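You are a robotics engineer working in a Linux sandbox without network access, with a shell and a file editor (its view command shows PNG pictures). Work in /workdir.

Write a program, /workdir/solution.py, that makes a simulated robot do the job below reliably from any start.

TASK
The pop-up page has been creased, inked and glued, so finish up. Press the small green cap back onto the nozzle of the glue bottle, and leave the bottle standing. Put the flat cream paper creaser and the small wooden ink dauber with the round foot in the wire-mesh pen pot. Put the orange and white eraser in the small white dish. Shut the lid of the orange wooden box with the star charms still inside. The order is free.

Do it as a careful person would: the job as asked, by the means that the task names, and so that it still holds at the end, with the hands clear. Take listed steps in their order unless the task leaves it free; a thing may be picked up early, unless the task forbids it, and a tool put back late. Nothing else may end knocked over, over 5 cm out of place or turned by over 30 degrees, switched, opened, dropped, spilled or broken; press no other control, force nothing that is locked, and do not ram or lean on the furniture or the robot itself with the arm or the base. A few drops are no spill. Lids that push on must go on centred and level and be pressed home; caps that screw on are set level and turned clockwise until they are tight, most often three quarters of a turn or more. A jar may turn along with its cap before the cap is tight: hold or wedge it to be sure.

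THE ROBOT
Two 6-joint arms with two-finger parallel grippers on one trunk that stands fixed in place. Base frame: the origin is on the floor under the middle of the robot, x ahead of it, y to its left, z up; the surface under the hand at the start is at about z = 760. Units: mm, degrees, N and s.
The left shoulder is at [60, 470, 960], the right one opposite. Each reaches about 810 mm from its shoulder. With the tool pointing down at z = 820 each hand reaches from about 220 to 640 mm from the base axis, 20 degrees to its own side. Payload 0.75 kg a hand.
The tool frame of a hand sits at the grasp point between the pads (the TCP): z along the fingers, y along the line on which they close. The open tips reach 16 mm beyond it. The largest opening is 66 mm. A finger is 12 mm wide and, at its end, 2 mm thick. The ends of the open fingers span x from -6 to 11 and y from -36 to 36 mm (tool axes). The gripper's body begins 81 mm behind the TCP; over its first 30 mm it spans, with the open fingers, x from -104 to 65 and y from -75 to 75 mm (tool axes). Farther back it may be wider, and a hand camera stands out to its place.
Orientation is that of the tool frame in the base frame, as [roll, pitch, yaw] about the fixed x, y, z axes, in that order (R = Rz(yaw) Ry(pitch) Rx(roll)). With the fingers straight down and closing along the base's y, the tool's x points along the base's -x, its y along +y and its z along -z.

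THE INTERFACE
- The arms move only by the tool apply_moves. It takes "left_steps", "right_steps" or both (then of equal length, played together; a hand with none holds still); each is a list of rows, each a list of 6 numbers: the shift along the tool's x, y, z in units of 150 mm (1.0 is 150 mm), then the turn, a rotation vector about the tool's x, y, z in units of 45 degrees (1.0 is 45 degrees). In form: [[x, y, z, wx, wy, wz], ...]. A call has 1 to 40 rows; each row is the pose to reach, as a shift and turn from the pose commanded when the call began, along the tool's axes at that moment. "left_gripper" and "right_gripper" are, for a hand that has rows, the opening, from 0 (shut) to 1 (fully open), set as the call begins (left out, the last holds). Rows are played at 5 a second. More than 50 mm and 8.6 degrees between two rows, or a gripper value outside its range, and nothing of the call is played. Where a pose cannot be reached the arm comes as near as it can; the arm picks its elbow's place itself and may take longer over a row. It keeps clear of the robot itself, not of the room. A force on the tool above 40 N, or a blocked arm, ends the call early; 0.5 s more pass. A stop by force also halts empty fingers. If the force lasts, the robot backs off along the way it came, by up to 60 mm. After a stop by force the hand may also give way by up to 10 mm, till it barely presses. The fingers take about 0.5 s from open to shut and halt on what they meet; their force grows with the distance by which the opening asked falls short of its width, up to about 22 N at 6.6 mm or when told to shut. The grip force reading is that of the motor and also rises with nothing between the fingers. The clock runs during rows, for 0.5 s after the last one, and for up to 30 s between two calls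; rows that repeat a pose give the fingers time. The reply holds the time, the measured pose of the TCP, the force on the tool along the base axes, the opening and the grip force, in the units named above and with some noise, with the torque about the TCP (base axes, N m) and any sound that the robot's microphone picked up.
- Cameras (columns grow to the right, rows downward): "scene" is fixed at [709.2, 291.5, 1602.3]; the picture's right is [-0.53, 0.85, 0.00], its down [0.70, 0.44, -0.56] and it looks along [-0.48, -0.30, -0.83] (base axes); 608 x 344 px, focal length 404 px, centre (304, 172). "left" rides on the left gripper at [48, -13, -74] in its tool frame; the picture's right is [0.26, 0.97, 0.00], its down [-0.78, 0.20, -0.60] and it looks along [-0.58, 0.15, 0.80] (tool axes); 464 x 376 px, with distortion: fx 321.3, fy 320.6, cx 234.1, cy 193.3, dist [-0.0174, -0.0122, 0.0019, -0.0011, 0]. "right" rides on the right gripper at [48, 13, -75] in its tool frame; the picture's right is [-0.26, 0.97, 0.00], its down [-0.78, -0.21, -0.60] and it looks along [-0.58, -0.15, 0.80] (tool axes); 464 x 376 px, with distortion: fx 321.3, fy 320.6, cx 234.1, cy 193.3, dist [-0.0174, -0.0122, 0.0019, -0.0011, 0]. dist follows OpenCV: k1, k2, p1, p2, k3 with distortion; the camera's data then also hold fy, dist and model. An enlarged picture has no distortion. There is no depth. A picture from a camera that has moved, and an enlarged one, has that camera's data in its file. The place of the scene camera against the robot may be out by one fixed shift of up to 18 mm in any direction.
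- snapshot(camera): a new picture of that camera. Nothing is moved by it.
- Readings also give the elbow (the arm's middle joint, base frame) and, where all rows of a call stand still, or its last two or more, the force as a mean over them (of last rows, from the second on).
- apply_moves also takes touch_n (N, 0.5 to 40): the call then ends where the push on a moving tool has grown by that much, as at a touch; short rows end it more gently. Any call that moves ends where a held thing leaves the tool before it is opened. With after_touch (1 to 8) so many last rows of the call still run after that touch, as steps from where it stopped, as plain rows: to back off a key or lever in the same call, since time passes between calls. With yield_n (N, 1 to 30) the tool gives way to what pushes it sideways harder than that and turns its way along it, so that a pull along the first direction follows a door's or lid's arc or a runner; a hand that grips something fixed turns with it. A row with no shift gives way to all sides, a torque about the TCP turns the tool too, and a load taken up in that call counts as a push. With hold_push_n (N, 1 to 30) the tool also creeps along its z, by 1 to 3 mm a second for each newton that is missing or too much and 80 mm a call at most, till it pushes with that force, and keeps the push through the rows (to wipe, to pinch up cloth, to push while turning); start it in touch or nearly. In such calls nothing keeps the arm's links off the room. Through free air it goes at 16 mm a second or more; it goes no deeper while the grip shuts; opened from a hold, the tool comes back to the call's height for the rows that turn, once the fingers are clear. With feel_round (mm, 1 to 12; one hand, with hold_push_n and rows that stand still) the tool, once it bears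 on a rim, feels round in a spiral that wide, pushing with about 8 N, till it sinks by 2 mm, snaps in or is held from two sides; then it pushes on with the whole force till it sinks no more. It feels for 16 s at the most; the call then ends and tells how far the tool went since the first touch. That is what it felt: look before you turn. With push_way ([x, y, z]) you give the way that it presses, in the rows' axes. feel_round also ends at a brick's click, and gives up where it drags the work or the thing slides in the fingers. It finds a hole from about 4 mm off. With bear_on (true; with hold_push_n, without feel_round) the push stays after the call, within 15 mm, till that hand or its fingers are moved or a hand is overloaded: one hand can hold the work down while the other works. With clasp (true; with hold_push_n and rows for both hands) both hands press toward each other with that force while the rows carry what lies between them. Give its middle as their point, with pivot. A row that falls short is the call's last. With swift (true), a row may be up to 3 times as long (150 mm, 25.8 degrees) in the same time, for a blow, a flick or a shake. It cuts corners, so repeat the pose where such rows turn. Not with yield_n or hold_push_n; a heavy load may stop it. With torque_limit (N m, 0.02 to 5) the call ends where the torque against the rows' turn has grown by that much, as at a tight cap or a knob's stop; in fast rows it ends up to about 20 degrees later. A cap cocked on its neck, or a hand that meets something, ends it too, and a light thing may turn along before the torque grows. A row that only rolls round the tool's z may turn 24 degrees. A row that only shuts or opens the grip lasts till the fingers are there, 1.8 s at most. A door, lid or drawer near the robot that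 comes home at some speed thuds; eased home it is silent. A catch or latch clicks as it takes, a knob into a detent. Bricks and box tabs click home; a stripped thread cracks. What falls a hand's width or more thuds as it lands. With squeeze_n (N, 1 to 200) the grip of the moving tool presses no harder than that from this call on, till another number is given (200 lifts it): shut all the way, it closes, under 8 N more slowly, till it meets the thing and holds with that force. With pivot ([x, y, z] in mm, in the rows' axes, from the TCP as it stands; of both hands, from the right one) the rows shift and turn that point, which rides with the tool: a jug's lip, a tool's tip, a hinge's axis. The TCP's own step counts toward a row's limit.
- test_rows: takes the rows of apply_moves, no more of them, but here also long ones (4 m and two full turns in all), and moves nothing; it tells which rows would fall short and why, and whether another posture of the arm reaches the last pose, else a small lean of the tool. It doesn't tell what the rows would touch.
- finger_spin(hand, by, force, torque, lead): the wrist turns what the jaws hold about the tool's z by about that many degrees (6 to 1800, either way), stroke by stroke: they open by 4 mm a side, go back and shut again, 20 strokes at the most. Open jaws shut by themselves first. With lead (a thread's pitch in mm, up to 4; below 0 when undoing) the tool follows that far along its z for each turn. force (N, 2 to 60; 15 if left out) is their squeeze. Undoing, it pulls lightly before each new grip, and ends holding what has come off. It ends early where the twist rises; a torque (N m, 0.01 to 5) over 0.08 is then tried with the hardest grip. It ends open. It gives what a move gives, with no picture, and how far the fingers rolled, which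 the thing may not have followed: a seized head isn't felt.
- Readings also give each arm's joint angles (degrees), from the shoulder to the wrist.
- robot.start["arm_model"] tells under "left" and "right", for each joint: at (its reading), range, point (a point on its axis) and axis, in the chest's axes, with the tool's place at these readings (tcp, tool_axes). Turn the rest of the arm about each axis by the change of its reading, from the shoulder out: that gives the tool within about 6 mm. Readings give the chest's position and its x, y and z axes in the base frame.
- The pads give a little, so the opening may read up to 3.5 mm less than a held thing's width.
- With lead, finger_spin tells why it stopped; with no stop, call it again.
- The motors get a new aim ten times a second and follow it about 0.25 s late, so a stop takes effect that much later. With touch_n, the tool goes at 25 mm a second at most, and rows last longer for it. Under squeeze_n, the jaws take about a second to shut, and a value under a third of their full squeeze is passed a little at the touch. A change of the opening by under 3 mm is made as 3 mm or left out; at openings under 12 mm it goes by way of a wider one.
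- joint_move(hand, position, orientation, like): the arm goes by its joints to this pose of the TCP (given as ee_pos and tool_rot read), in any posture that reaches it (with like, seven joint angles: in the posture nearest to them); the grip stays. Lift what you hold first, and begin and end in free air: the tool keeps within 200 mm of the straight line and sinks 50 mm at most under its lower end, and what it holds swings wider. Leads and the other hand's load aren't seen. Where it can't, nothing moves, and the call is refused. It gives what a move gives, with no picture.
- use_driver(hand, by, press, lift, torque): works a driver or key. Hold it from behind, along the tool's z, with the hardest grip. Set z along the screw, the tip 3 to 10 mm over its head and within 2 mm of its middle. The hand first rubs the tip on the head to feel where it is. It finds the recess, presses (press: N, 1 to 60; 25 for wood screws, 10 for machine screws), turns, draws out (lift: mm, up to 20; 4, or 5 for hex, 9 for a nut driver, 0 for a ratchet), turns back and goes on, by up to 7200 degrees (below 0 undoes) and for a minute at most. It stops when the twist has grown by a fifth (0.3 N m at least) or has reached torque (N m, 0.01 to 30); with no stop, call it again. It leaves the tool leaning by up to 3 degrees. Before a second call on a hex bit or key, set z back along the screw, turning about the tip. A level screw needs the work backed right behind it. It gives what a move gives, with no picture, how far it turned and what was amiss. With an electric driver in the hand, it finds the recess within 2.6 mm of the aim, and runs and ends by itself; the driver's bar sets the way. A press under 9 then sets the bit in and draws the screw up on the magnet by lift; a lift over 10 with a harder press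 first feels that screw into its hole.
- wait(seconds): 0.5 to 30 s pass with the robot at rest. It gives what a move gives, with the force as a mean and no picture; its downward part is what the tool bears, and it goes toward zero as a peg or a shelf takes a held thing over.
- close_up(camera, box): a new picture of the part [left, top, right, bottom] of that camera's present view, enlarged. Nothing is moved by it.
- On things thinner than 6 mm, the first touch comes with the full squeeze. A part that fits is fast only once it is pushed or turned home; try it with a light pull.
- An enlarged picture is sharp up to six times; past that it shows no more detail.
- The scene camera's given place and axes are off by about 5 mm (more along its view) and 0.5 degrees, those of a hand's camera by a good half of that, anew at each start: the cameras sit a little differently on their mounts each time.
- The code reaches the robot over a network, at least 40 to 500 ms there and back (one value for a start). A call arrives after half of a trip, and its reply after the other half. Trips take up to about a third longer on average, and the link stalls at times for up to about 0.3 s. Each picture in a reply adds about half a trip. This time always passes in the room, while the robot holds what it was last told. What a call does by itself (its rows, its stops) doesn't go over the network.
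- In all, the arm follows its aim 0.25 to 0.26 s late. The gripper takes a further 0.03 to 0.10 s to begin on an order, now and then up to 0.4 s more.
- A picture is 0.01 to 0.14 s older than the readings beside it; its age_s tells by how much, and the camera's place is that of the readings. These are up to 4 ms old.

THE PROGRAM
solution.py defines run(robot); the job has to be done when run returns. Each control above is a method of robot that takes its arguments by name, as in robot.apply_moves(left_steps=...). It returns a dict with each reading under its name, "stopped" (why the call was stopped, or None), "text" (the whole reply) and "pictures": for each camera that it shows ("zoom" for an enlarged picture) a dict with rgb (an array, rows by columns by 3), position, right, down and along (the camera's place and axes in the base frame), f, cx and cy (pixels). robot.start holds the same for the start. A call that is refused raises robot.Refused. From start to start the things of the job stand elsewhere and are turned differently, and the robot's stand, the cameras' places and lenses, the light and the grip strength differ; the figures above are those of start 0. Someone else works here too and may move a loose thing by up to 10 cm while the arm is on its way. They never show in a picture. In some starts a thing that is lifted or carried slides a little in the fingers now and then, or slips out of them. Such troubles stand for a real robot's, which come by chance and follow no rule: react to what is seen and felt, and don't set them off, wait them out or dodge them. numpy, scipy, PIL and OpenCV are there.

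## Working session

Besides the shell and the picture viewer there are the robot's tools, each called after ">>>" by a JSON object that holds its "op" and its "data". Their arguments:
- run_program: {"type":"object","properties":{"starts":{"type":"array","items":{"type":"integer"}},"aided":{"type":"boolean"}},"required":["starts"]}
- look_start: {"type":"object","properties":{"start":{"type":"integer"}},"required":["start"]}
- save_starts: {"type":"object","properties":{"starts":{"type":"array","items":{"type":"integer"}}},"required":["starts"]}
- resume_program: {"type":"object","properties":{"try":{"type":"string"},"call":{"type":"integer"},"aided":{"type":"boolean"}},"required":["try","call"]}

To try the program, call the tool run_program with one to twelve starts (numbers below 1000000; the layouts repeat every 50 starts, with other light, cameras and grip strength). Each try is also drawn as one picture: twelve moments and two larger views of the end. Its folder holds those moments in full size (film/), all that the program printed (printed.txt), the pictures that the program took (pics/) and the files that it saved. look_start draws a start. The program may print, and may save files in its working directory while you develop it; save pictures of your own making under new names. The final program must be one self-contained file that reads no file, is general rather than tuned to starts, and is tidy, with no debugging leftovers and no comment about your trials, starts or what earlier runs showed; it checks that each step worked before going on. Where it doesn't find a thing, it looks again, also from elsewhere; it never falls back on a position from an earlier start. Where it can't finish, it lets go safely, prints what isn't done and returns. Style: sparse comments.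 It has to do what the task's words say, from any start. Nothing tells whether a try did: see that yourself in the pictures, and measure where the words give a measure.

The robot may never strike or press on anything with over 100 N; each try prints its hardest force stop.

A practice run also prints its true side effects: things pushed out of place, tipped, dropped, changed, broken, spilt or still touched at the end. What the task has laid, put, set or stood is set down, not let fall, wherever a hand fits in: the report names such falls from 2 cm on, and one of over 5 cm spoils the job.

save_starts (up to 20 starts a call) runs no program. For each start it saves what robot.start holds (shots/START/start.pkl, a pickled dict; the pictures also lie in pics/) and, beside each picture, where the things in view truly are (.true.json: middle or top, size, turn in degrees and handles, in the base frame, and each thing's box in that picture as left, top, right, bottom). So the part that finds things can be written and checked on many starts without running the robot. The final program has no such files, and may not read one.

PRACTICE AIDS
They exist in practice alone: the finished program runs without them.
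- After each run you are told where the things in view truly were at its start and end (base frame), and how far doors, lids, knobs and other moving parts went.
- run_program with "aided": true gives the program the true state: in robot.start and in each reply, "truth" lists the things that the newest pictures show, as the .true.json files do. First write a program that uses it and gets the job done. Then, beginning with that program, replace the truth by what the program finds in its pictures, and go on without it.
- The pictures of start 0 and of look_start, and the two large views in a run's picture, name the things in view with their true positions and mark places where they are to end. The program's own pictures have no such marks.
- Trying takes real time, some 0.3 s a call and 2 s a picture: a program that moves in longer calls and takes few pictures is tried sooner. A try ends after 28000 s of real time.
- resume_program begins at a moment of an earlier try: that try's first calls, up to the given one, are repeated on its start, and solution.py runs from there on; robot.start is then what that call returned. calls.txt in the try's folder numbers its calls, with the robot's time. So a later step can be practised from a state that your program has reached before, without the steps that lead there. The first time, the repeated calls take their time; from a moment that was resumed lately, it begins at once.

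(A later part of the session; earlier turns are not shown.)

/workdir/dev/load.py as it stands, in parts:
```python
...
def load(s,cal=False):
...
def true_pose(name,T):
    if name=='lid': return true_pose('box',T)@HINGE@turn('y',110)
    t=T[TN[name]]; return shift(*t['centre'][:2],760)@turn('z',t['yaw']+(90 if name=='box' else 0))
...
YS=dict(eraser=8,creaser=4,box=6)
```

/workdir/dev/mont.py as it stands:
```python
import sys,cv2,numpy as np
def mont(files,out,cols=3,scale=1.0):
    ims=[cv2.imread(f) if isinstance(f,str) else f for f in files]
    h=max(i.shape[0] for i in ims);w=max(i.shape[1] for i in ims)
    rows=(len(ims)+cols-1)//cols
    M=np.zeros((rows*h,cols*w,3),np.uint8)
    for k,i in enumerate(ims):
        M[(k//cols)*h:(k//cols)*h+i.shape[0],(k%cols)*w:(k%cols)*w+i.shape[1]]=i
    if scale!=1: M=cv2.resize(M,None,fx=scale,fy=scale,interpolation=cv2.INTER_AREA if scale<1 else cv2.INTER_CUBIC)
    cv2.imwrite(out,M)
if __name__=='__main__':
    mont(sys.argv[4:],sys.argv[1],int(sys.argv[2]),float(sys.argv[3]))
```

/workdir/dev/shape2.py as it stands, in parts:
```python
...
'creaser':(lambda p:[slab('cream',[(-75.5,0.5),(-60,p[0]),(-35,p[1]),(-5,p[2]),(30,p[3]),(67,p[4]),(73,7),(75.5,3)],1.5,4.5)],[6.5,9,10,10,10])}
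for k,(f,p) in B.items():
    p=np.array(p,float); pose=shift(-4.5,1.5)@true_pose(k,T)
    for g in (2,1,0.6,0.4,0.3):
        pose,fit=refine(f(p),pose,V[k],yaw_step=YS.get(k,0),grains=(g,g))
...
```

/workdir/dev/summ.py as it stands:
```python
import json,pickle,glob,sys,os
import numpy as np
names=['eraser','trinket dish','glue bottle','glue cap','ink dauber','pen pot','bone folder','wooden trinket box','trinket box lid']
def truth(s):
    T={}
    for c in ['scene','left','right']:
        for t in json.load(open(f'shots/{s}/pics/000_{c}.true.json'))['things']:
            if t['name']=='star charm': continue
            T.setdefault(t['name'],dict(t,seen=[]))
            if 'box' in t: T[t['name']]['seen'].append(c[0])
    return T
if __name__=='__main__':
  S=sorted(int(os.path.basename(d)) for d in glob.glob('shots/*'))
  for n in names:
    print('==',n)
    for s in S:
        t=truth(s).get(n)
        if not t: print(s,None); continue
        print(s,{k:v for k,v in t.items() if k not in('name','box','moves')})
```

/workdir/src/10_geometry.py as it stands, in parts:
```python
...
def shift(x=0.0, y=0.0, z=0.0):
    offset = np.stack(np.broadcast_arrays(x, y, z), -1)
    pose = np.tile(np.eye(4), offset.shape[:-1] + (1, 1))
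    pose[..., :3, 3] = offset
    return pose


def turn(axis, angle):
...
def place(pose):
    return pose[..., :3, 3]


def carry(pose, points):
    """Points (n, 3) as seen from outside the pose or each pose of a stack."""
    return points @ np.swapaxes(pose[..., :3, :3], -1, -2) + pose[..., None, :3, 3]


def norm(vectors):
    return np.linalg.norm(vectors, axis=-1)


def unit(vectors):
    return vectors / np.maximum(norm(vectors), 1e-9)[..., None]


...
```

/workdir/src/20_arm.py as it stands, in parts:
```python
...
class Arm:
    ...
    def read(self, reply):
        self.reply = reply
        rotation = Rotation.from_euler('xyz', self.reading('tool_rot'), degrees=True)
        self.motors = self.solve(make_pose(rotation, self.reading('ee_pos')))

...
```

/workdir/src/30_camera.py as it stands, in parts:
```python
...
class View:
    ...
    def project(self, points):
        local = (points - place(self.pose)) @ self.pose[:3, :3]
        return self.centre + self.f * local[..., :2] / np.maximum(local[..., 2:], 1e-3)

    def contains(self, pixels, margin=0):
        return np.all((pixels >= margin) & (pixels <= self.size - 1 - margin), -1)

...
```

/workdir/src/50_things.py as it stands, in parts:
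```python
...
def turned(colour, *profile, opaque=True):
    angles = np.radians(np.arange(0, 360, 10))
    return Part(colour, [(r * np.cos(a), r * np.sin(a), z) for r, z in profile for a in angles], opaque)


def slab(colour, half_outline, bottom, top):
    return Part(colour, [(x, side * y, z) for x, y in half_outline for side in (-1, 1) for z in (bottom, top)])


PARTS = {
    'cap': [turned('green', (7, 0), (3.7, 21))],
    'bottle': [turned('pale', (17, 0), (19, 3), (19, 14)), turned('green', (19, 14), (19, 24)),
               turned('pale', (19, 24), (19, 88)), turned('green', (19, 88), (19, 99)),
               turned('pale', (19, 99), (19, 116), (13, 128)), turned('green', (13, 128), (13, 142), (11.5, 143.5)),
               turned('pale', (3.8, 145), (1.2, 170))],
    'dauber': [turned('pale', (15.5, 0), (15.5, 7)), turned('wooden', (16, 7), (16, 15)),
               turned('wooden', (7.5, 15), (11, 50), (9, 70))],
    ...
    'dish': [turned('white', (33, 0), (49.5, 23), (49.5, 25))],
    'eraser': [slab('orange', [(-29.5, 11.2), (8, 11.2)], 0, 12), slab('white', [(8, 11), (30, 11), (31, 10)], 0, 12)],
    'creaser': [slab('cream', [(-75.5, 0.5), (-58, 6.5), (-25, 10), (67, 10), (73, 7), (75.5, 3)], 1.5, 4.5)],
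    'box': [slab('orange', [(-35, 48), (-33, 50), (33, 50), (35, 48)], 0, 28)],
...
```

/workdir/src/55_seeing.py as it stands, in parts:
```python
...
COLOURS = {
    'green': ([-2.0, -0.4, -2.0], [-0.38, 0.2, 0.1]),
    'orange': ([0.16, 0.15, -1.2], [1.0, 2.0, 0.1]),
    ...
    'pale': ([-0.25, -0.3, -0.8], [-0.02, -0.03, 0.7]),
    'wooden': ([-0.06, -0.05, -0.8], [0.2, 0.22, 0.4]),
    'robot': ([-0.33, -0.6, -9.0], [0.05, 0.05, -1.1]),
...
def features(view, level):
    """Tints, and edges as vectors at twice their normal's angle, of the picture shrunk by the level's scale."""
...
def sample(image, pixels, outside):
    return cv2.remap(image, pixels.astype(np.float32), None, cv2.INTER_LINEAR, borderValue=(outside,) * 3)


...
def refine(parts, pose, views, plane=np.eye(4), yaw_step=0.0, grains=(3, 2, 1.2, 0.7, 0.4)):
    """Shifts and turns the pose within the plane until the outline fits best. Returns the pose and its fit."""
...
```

View /workdir/dev/m.png

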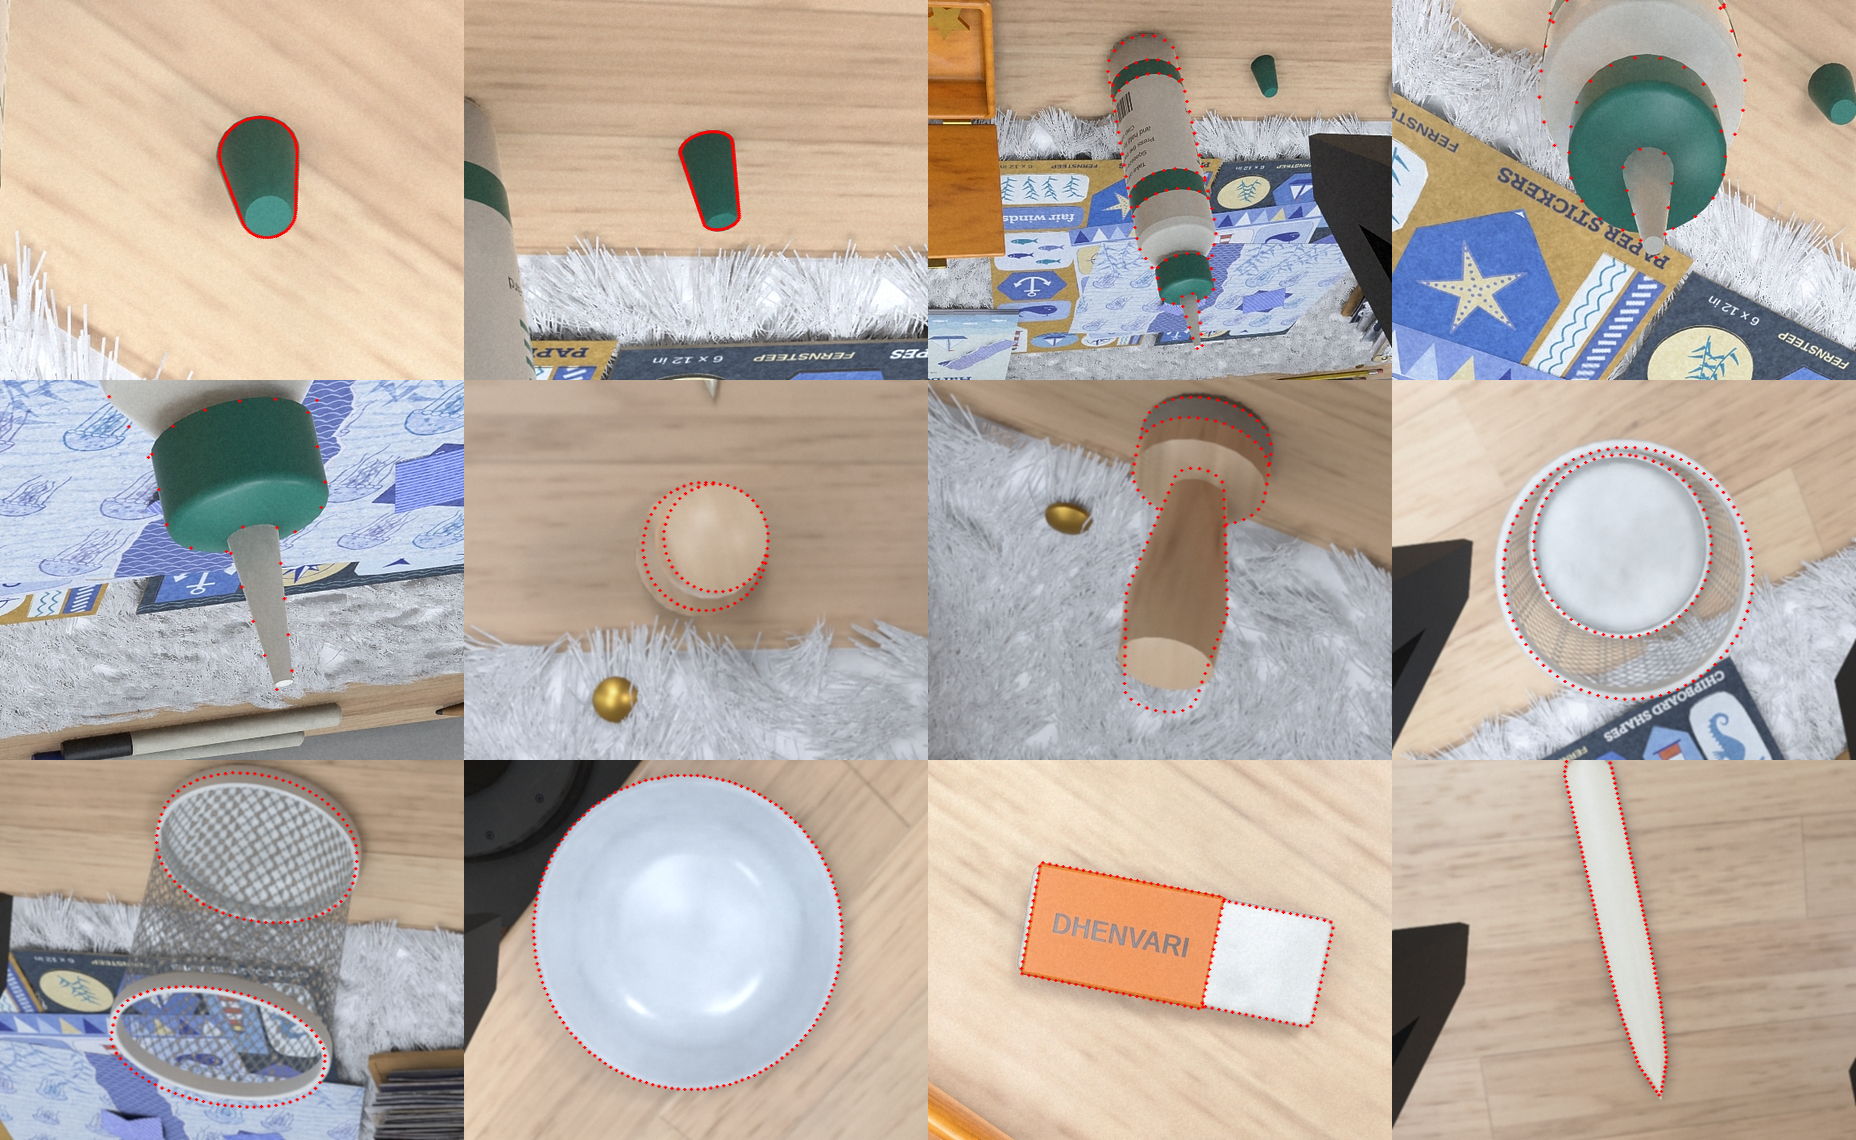

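```bash
cd /workdir && python3 - <<'E'
s=open('dev/shape2.py').read()
s=s[:s.index("B={")]+'''B={
'dauber':(lambda p:[turned('pale',(p[0],0),(p[0],p[1])),turned('wooden',(p[2],p[1]),(p[2],p[3])),turned('wooden',(p[2],p[3])),turned('wooden',(p[4],p[3]),(p[5],p[6]),(p[7],p[8])),turned('wooden',(p[7],p[8]))],[15.5,7,16,15,6.5,11.5,48,9.5,68]),
'pot':(lambda p:[turned('mesh',(r,z),opaque=False) for r,z in [(40,0),(40,p[0]),(p[1],p[0]),(40,p[2]),(40,98),(p[3],98)]],[9,38,91,38])}
G=shift(-4,0)@turn('z',0.72)@shift(0,0); G[1,3]=-2.2
'''+s[s.index("for k,(f,p)"):].replace("shift(-4.5,1.5)@","G@").replace("(2,1,0.6,0.4,0.3)","(1.5,1,1,0.6,0.4,0.3)")
open('dev/shape2.py','w').write(s)
s=open('src/55_seeing.py').read()
s=s.replace("    'wooden':","    'mesh': ([-0.4, -0.5, -0.8], [0.0, 0.0, 0.7]),\n    'wooden':")
s=s.replace("[-0.38, 0.2, 0.1]","[-0.3, 0.2, 0.1]").replace("[-2.0, -0.4, -2.0]","[-2.0, -0.3, -2.0]")
open('src/55_seeing.py','w').write(s)
E
python3 dev/shape2.py | cut -c1-330
```

```text
dauber [15.5  6.2 15.8 12.2  5.9 11.5 46.1  8.8 63.8] [463.3 375.7 760. ] 0.4
pot [ 7.2 40.1 94.8 37.9] [437.3 146.8 760. ] 0.42
```

View /workdir/dev/m.png

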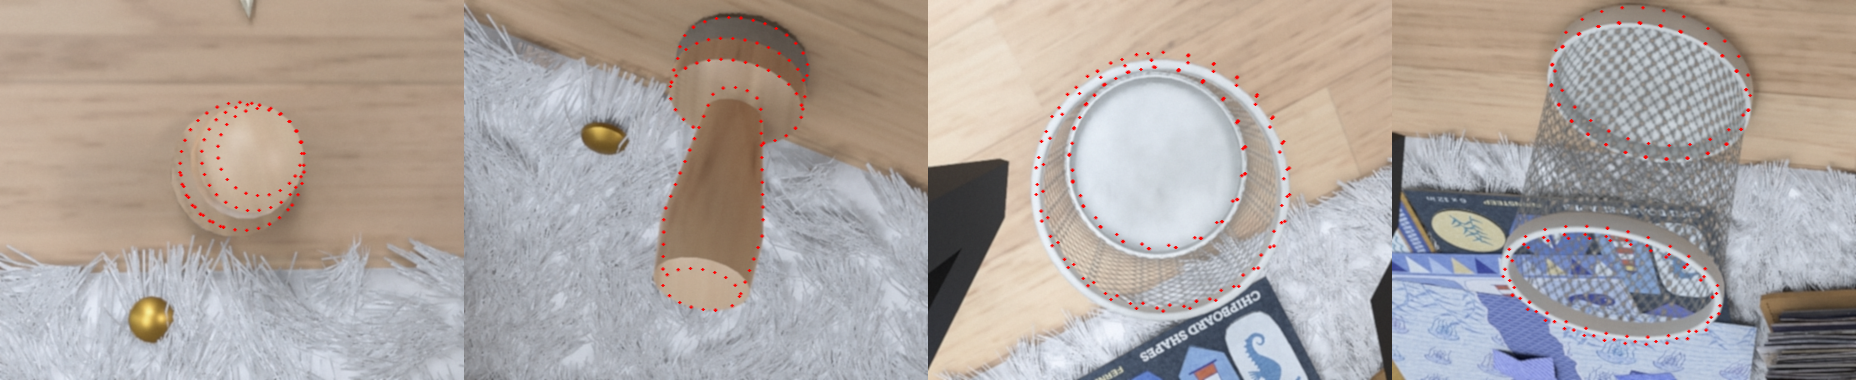

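```bash
cd /workdir && python3 - <<'E'
s=open('src/50_things.py').read()
a=s.index("PARTS = {"); b=s.index("    'dauber'")
s=s[:a]+'''PARTS = {
    'cap': [turned('green', (6.4, 0), (4.2, 20.3))],
    'bottle': [turned('pale', (17, 0), (19, 3), (19, 19)), turned('green', (19, 19), (19, 28.5)),
               turned('pale', (19, 28.5), (19, 87.5)), turned('green', (19, 87.5), (19, 98.5)),
               turned('pale', (19, 98.5), (19, 113), (12.7, 129)), turned('green', (12.7, 129), (12.7, 141.3), (11.2, 142.8)),
               turned('pale', (4, 145), (1.4, 170))],
'''+s[b:]
s=s.replace("[slab('orange', [(-29.5, 11.2), (8, 11.2)], 0, 12), slab('white', [(8, 11), (30, 11), (31, 10)], 0, 12)]","[slab('orange', [(-29.5, 11.2), (8.5, 11.2)], 0, 12), slab('white', [(8.5, 10.5), (31, 10.5)], 0, 12)]")
s=s.replace("[(-75.5, 0.5), (-58, 6.5), (-25, 10), (67, 10), (73, 7), (75.5, 3)]","[(-75.5, 0.5), (-60, 6.5), (-35, 9.3), (-5, 10), (67, 10), (73, 7), (75.5, 3)]")
open('src/50_things.py','w').write(s)
E
cat > dev/gauge.py <<'E'
exec(open('/workdir/dev/load.py').read())
for s in map(int,sys.argv[1:]):
    L,arms,scene,hand,low,tips=load(s,True); T=truth(s); V=scene[1:]+hand; A=[];B=[];F=[]; N=['eraser','dish','bottle','cap','creaser']
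    for n in N:
        p0=true_pose(n,T); p,f=max([refine(PARTS[n],shift(x,y)@p0,V,yaw_step=YS.get(n,0)) for x,y in[(0,0),(6,0),(-6,0),(0,6),(0,-6)]],key=lambda r:r[1]); A.append(place(p0)); B.append(place(p)); F.append(f)
    A,B=np.array(A),np.array(B); G=lambda x:shift(x[0]+400,x[1])@turn('z',x[2])@shift(-400)
    r=least_squares(lambda x:(carry(G(x),A)-B)[:,:2].ravel(),np.zeros(3),loss='soft_l1',f_scale=.5)
    print(s,r.x,'res',r.fun,np.array(F)*10); pickle.dump(G(r.x),open('dev/gauge_%d.pkl'%s,'wb'))
E
export OMP_NUM_THREADS=1 OPENBLAS_NUM_THREADS=1; (python3 dev/gauge.py 0 1 2 3 4 5 > /tmp/a.txt & python3 dev/gauge.py 6 7 8 9 10 11 > /tmp/b.txt; wait); cat /tmp/a.txt /tmp/b.txt
cat > dev/shape3.py <<'E'
exec(open('/workdir/dev/load.py').read())
from mont import mont
ims=[]
for k,zs,rs in (('pot',np.arange(-4,110),np.arange(30,48,.5)),('dauber',np.arange(-4,80),np.arange(2,20,.5))):
  S=np.zeros((len(zs),len(rs)))
  for s in (0,1,2,5,6,7,9,11):
    L,arms,scene,hand,low,tips=load(s,True); T=truth(s); pose=pickle.load(open('dev/gauge_%d.pkl'%s,'rb'))@true_pose(k,T)
    for v in scene[1:]+hand:
        if not v.contains(v.project(place(pose)+[0,0,40]),30) or norm(place(pose)-place(v.pose))/v.f>1.25: continue
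        t,e=features(v,0); a=np.radians(np.arange(0,360,6))
        P=lambda a:np.stack(np.broadcast_arrays(rs[None,:,None]*np.cos(a),rs[None,:,None]*np.sin(a),zs[:,None,None]*1.),-1).reshape(-1,len(a),3)
        u=v.project(carry(pose,P(a))); d=unit(v.project(carry(pose,P(a+.01)))-u); n=d[...,::-1]*[1,-1]
        S+=(sample(e,u,0)*np.stack([n[...,0]**2-n[...,1]**2,2*n.prod(-1)],-1)).sum(-1).mean(1).reshape(S.shape)
  S/=S.max(); from scipy.ndimage import maximum_filter
  print(k,[(float(rs[j]),int(zs[i]),round(S[i,j],2)) for i,j in np.argwhere((S==maximum_filter(S,3))&(S>.5))])
  ims.append(cv2.resize(cv2.applyColorMap((S.clip(0,1)*255).astype(np.uint8).T,cv2.COLORMAP_JET),None,fx=8,fy=4,interpolation=0))
mont(ims,'dev/m.png',1,1.0)
E
python3 dev/shape3.py
```

```text
0 [ 5.4 -3.6  0. ] res [ 0.  -0.1 -0.2 -0.2  0.1  1.3 -0.9  0.4  4.3 -2.8] [4.7 6.8 4.  4.  5.6]
1 [-5.2  1.3  0.8] res [ 0.7 -0.5 -0.9 -1.3 -0.1  0.1 -0.6  0.5  1.8  0.4] [4.7 6.5 3.7 3.6 5.7]
2 [ 6.4 -1.   0.1] res [-0.  -0.1 -0.4 -0.4 -0.   0.3 -0.2  0.4  4.1 -0.2] [5.  6.9 4.1 5.3 6. ]
3 [-1.4  4.7  0.9] res [-0.2 -0.7 -0.5  0.4  0.4 -0.8  0.7  0.1 -0.2  2.6] [3.8 5.4 3.2 3.3 4.1]
4 [ 7.8 -0.6  0.3] res [-1.3 -1.  -0.2  0.2  0.6 -0.3  0.4  0.  -0.1  0.8] [4.5 6.5 3.4 4.4 6. ]
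5 [-1.2  5.8  0.7] res [-0.3 -0.  -0.1  0.1  0.2  0.5 -0.  -0.1  0.2 -0.4] [4.9 6.4 4.2 6.7 6.3]
6 [ 6.6 -0.5  0.2] res [ 0.1  0.   0.4  0.1 -0.2  0.9 -0.4 -0.2  0.1 -0.6] [5.  6.9 3.6 2.2 7. ]
7 [-1.7  1.5  0.3] res [ 0.3 -0.   0.  -0.2 -0.4  0.2 -0.2  0.   0.3  0.1] [4.8 7.  4.4 5.  6.8]
8 [2.6 1.6 0.3] res [ 0.4 -0.3 -0.4 -0.5 -0.2 -0.1 -0.3  0.4  3.   0.7] [5.1 6.3 4.3 4.8 4.6]
9 [ 1.6  0.5 -0.2] res [-0.2 -0.2 -0.  -0.   0.3  0.6 -0.3 -0.1  0.2 -0.1] [4.9 6.5 3.8 5.4 6.6]
10 [-0.8 -2.3 -0.1] res [ 0.4 -0.7 -0.4 -0.9 -0.6  0.   0.   0.5  0.5  1.7] [4.9 6.8 3.9 5.  5.7]
11 [ 4.1 -1.1 -0.2] res [-0.2 -0.1  0.1 -0.1 -0.2  0.6  0.1  0.2  0.2 -0.5] [4.8 7.  3.4 4.4 6.9]
pot [(43.0, -2, np.float64(0.61)), (44.5, 2, np.float64(0.65)), (39.0, 3, np.float64(0.67)), (41.0, 10, np.float64(0.93)), (41.5, 93, np.float64(0.71)), (39.5, 95, np.float64(0.98)), (38.0, 98, np.float64(0.93)), (41.0, 98, np.float64(1.0)), (39.5, 100, np.float64(0.73))]
dauber [(19.5, 2, np.float64(0.56)), (17.0, 4, np.float64(0.55)), (19.5, 8, np.float64(0.53)), (16.0, 14, np.float64(0.72)), (6.5, 17, np.float64(0.52)), (11.0, 64, np.float64(1.0))]
```

View /workdir/dev/m.png

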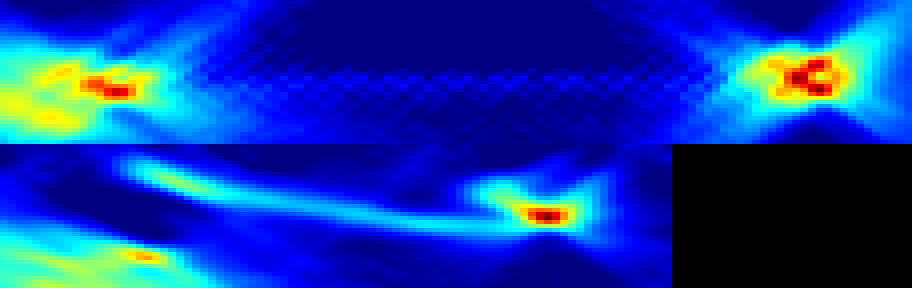

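```bash
cd /workdir; wc -l src/*.py dev/*.py; cat src/10_geometry.py src/20_arm.py
```

```text
   84 src/10_geometry.py
  179 src/20_arm.py
   78 src/30_camera.py
  167 src/40_calibration.py
   57 src/50_things.py
   84 src/55_seeing.py
    7 dev/cal1.py
   10 dev/cal2.py
   11 dev/cal3.py
   11 dev/cal4.py
   24 dev/col1.py
    9 dev/det1.py
   18 dev/exp1.py
   26 dev/exp2.py
   24 dev/exp3.py
   39 dev/exp4.py
   47 dev/exp5.py
   22 dev/exp6.py
   39 dev/exp7.py
    8 dev/gauge.py
   21 dev/grip0.py
   40 dev/kin0.py
   32 dev/lag0.py
   33 dev/lib0.py
   38 dev/load.py
   12 dev/mont.py
    5 dev/mv.py
   25 dev/ortho.py
   88 dev/reg0.py
    8 dev/shape1.py
   20 dev/shape2.py
   17 dev/shape3.py
   19 dev/summ.py
   60 dev/truepose.py
 1362 total
"""Tidies the craft table: caps the glue, puts the tools and the eraser away, shuts the box.

Lengths are in mm, angles in degrees, poses are 4 x 4 matrices (or stacks of them) in the base frame.
"""
import itertools

import cv2
import numpy as np
from scipy.optimize import least_squares
from scipy.spatial.transform import Rotation

TABLE = 760.0
UP = np.array([0.0, 0.0, 1.0])


class Trouble(Exception):
    """A step did not go as planned and has to be begun anew."""


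# ---------------------------------------------------------------- geometry

def shift(x=0.0, y=0.0, z=0.0):
    offset = np.stack(np.broadcast_arrays(x, y, z), -1)
    pose = np.tile(np.eye(4), offset.shape[:-1] + (1, 1))
    pose[..., :3, 3] = offset
    return pose


def turn(axis, angle):
    angle = np.radians(angle)
    i, j = {'x': (1, 2), 'y': (2, 0), 'z': (0, 1)}[axis]
    pose = np.tile(np.eye(4), np.shape(angle) + (1, 1))
    pose[..., i, i] = pose[..., j, j] = np.cos(angle)
    pose[..., j, i] = np.sin(angle)
    pose[..., i, j] = -np.sin(angle)
    return pose


def make_pose(rotation, position):
    pose = np.eye(4)
    pose[:3, :3], pose[:3, 3] = rotation.as_matrix(), position
    return pose


def nudge(vector):
    """The pose of a shift and a rotation vector."""
    return make_pose(Rotation.from_rotvec(vector[3:], degrees=True), vector[:3])


def as_vector(pose):
    return np.r_[pose[:3, 3], Rotation.from_matrix(pose[:3, :3]).as_rotvec(degrees=True)]


def inverse(pose):
    return np.linalg.inv(pose)


def place(pose):
    return pose[..., :3, 3]


def carry(pose, points):
    """Points (n, 3) as seen from outside the pose or each pose of a stack."""
    return points @ np.swapaxes(pose[..., :3, :3], -1, -2) + pose[..., None, :3, 3]


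def norm(vectors):
    return np.linalg.norm(vectors, axis=-1)


def unit(vectors):
    return vectors / np.maximum(norm(vectors), 1e-9)[..., None]


def grid(*axes):
    """All combinations of the values, as one flat array for each axis."""
    return [a.ravel().astype(float) for a in np.meshgrid(*axes, indexing='ij')]


def aim(heading, tilt=0.0):
    """The tool pointing down, then tilted toward the heading, which its camera also faces."""
    return turn('z', heading) @ turn('y', 180.0 - np.asarray(tilt))


# ---------------------------------------------------------------- arms

OPENING = 66.0


class Arm:
    """One arm. Joint angles are the true ones; the motors read them less self.offsets."""

    def __init__(self, robot, side):
        self.robot, self.side = robot, side
        self.sign = 1 if side == 'left' else -1
        model = robot.start['arm_model'][side]
        points = np.array(model['point']) + robot.start['chest position']
        tool = make_pose(Rotation.from_matrix(np.transpose(model['tool_axes'])),
                         np.add(model['tcp'], robot.start['chest position']))
        self.shoulder = points[1]
        self.lengths = norm(np.diff([points[1], points[3], points[5], place(tool)], axis=0))
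        self.motors = self.solve(tool)
        self.limits = self._limits(model)
        self.command, self.command_known = self.motors.copy(), False
        self.offsets = np.zeros(6)
        self.camera = Camera(robot, self)
        self.opening = OPENING
        self.reply = robot.start

    def _limits(self, model):
        joints = [0, 1, 3, 4, 5, 6]
        axes = [frame[:3, k] for frame, k in zip(self.frames(self.motors), (2, 1, 1, 0, 1, 0))]
        sense = np.sign(np.sum(axes * np.array(model['axis'])[joints], axis=1))
        ends = np.array(model['range'])[joints] - np.array(model['at'])[joints, None]
        limits = np.sort(self.motors[:, None] + sense[:, None] * ends) + [6, -6]
        # Keep off the stretched elbow and the straight wrist.
        limits[2, 0], limits[4, 0] = 14, 12
        return limits

    def frames(self, q):
        q = np.moveaxis(q, -1, 0)
        waist = shift(*self.shoulder) @ turn('z', q[0])
        upper = waist @ turn('y', q[1])
        elbow = upper @ shift(self.lengths[0]) @ turn('y', q[2])
        forearm = elbow @ turn('x', q[3])
        wrist = forearm @ shift(self.lengths[1]) @ turn('y', q[4])
        return waist, upper, elbow, forearm, wrist, wrist @ turn('x', q[5])

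    def forward(self, q):
        return self.frames(q)[5] @ shift(self.lengths[2]) @ turn('y', 90)

    def solve(self, pose):
        a, b, c = self.lengths
        d = place(pose) - c * pose[..., :3, 2] - self.shoulder
        waist = np.arctan2(d[..., 1], d[..., 0])
        elbow = np.arccos(np.clip((norm(d) ** 2 - a * a - b * b) / (2 * a * b), -1, 1))
        upper = -np.arctan2(d[..., 2], norm(d[..., :2])) - np.arctan2(b * np.sin(elbow), a + b * np.cos(elbow))
        m = turn('y', -np.degrees(upper + elbow)) @ turn('z', -np.degrees(waist)) @ pose @ turn('y', -90)
        return np.degrees(np.stack([waist, upper, elbow, np.arctan2(m[..., 1, 0], -m[..., 2, 0]),
                                    np.arccos(np.clip(m[..., 0, 0], -1, 1)),
                                    np.arctan2(m[..., 0, 1], m[..., 0, 2])], -1))

    def leeway(self, q):
        """Degrees left to the nearest joint limit."""
        motors = q - self.offsets
        return np.minimum(motors - self.limits[:, 0], self.limits[:, 1] - motors).min(-1)

    @property
    def joints(self):
        return self.motors + self.offsets

    @property
    def pose(self):
        return self.forward(self.joints)

    @property
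    def width(self):
        return self.reading('width')

    def reading(self, name):
        return np.array(self.reply[f'{self.side}_{name}'], float)

    def read(self, reply):
        self.reply = reply
        rotation = Rotation.from_euler('xyz', self.reading('tool_rot'), degrees=True)
        self.motors = self.solve(make_pose(rotation, self.reading('ee_pos')))

    def anchor(self):
        """Rows are steps from the commanded pose, which only a joint move makes known. Needs free air."""
        if not self.command_known:
            pose = self.forward(self.motors)
            angles = Rotation.from_matrix(pose[:3, :3]).as_euler('xyz', degrees=True)
            self.command, self.command_known = self.motors.copy(), True
            self.read(self.robot.joint_move(hand=self.side, position=place(pose).tolist(), orientation=angles.tolist(),
                                            like=self.reading('joint angles').tolist()))

    def play(self, commands, **options):
        """Plays rows of motor angles. Returns why they were cut short, if they were."""
        commands = self._within_step_limits(commands)
        for first in range(0, len(commands), 40):
            part = np.array(commands[first:first + 40])
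            steps = inverse(self.forward(self.command)) @ self.forward(part)
            rows = [(as_vector(step) / np.repeat([150, 45], 3)).tolist() for step in steps]
            reply = self.robot.apply_moves(**{f'{self.side}_steps': rows}, **options)
            self.read(reply)
            stopped = reply['stopped'] or ('out of reach' if 'approached as far as' in reply['text'] else None)
            if stopped:
                self.command, self.command_known = self.motors.copy(), False
                return stopped
            self.command = part[-1]
        return None

    def _within_step_limits(self, commands):
        rows = []
        for before, row in zip([self.command, *commands], commands):
            step = as_vector(inverse(self.forward(before)) @ self.forward(row))
            rows.extend(subdivide(np.array([before, row]), int(max(norm(step[:3]) / 44, norm(step[3:]) / 7.6)) + 1)[1:])
        return rows

    def friction(self, q):
        """How far the command has to lead each joint to turn it backward, and forward."""
        reach = norm((place(self.frames(q)[4]) - self.shoulder)[:2])
        return (-np.array([0.13, 0.35 + reach / 230, 0.68, 0.17, 0.27, 0.17]),
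                np.array([0.13, 0.0, 0.08, 0.15, 0.27, 0.17]))

    def follow(self, path, step=30.0, **options):
        """Moves through joint angles, leading each joint by the lag that its friction causes."""
        fine = subdivide(np.vstack([self.joints, path]), 40)
        poses = self.forward(fine)
        spans = np.maximum(norm(np.diff(place(poses), axis=0)) / step,
                           norm(np.diff(poses[:, :3, :3], axis=0).reshape(-1, 9)) / 0.15)
        progress = np.r_[0, np.cumsum(spans)]
        count = int(progress[-1]) + 1
        # The last rows of a long move are shorter, so that the arm does not overshoot.
        marks = np.arange(1, count + 1) if count < 3 else np.r_[1:count, count - 0.4, count - 0.1, count]
        rows = np.stack([np.interp(marks * progress[-1] / count, progress, joint) for joint in fine.T], -1)
        lag, commands = self.command - self.motors, []
        for before, row in zip([self.joints, *rows], rows):
            lag = np.clip(lag + 25 * (row - before), *self.friction(row))
            commands.append(row - self.offsets + lag)
        return self.play(commands, **options)

    def line(self, target, start=None):
        """Joint angles along the straight way to the target."""
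        start = self.pose if start is None else start
        way = as_vector(inverse(start) @ target)
        count = int(max(norm(way[:3]) / 10, norm(way[3:]) / 5)) + 1
        return self.solve(np.array([start @ nudge(way * k / count) for k in range(1, count + 1)]))

    def move(self, target, **options):
        path = self.line(target)
        if self.leeway(path).min() < -4:
            raise Trouble('out of reach')
        return self.follow(path, **options)

    def jacobian(self, point):
        """Millimetres by which a point of the tool moves for each degree of each joint."""
        moved = carry(self.forward(self.joints + 0.01 * np.eye(6)), point[None])[:, 0]
        return (moved - carry(self.pose, point[None])).T / 0.01

    def settle(self, goal, point=np.zeros(3), tolerance=0.8, tries=6):
        """Brings a point of the tool to the goal with the three large joints, as the readings tell."""
        for _ in range(tries):
            error = goal - carry(self.pose, point[None])[0]
            if norm(error) < tolerance:
                break
            slopes = self.jacobian(point)[:, :3]
            wanted = np.linalg.solve(slopes, error)
            wanted = np.r_[wanted * (np.abs(wanted) * norm(slopes.T) > 0.5 * tolerance), 0, 0, 0]
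            lag, (backward, forward) = self.command - self.motors, self.friction(self.joints)
            lag = np.select([wanted > 0, wanted < 0], [np.maximum(lag, forward - 0.1), np.minimum(lag, backward + 0.1)], lag)
            self.play([self.motors + wanted + lag])

    def grip(self, opening, rows=3, **options):
        self.opening = float(np.clip(opening, 0, OPENING))
        self.play([self.command] * rows, **{f'{self.side}_gripper': self.opening / OPENING}, **options)


def subdivide(corners, parts):
    marks = np.linspace(0, len(corners) - 1, (len(corners) - 1) * parts + 1)
    return np.stack([np.interp(marks, np.arange(len(corners)), column) for column in corners.T], -1)
```

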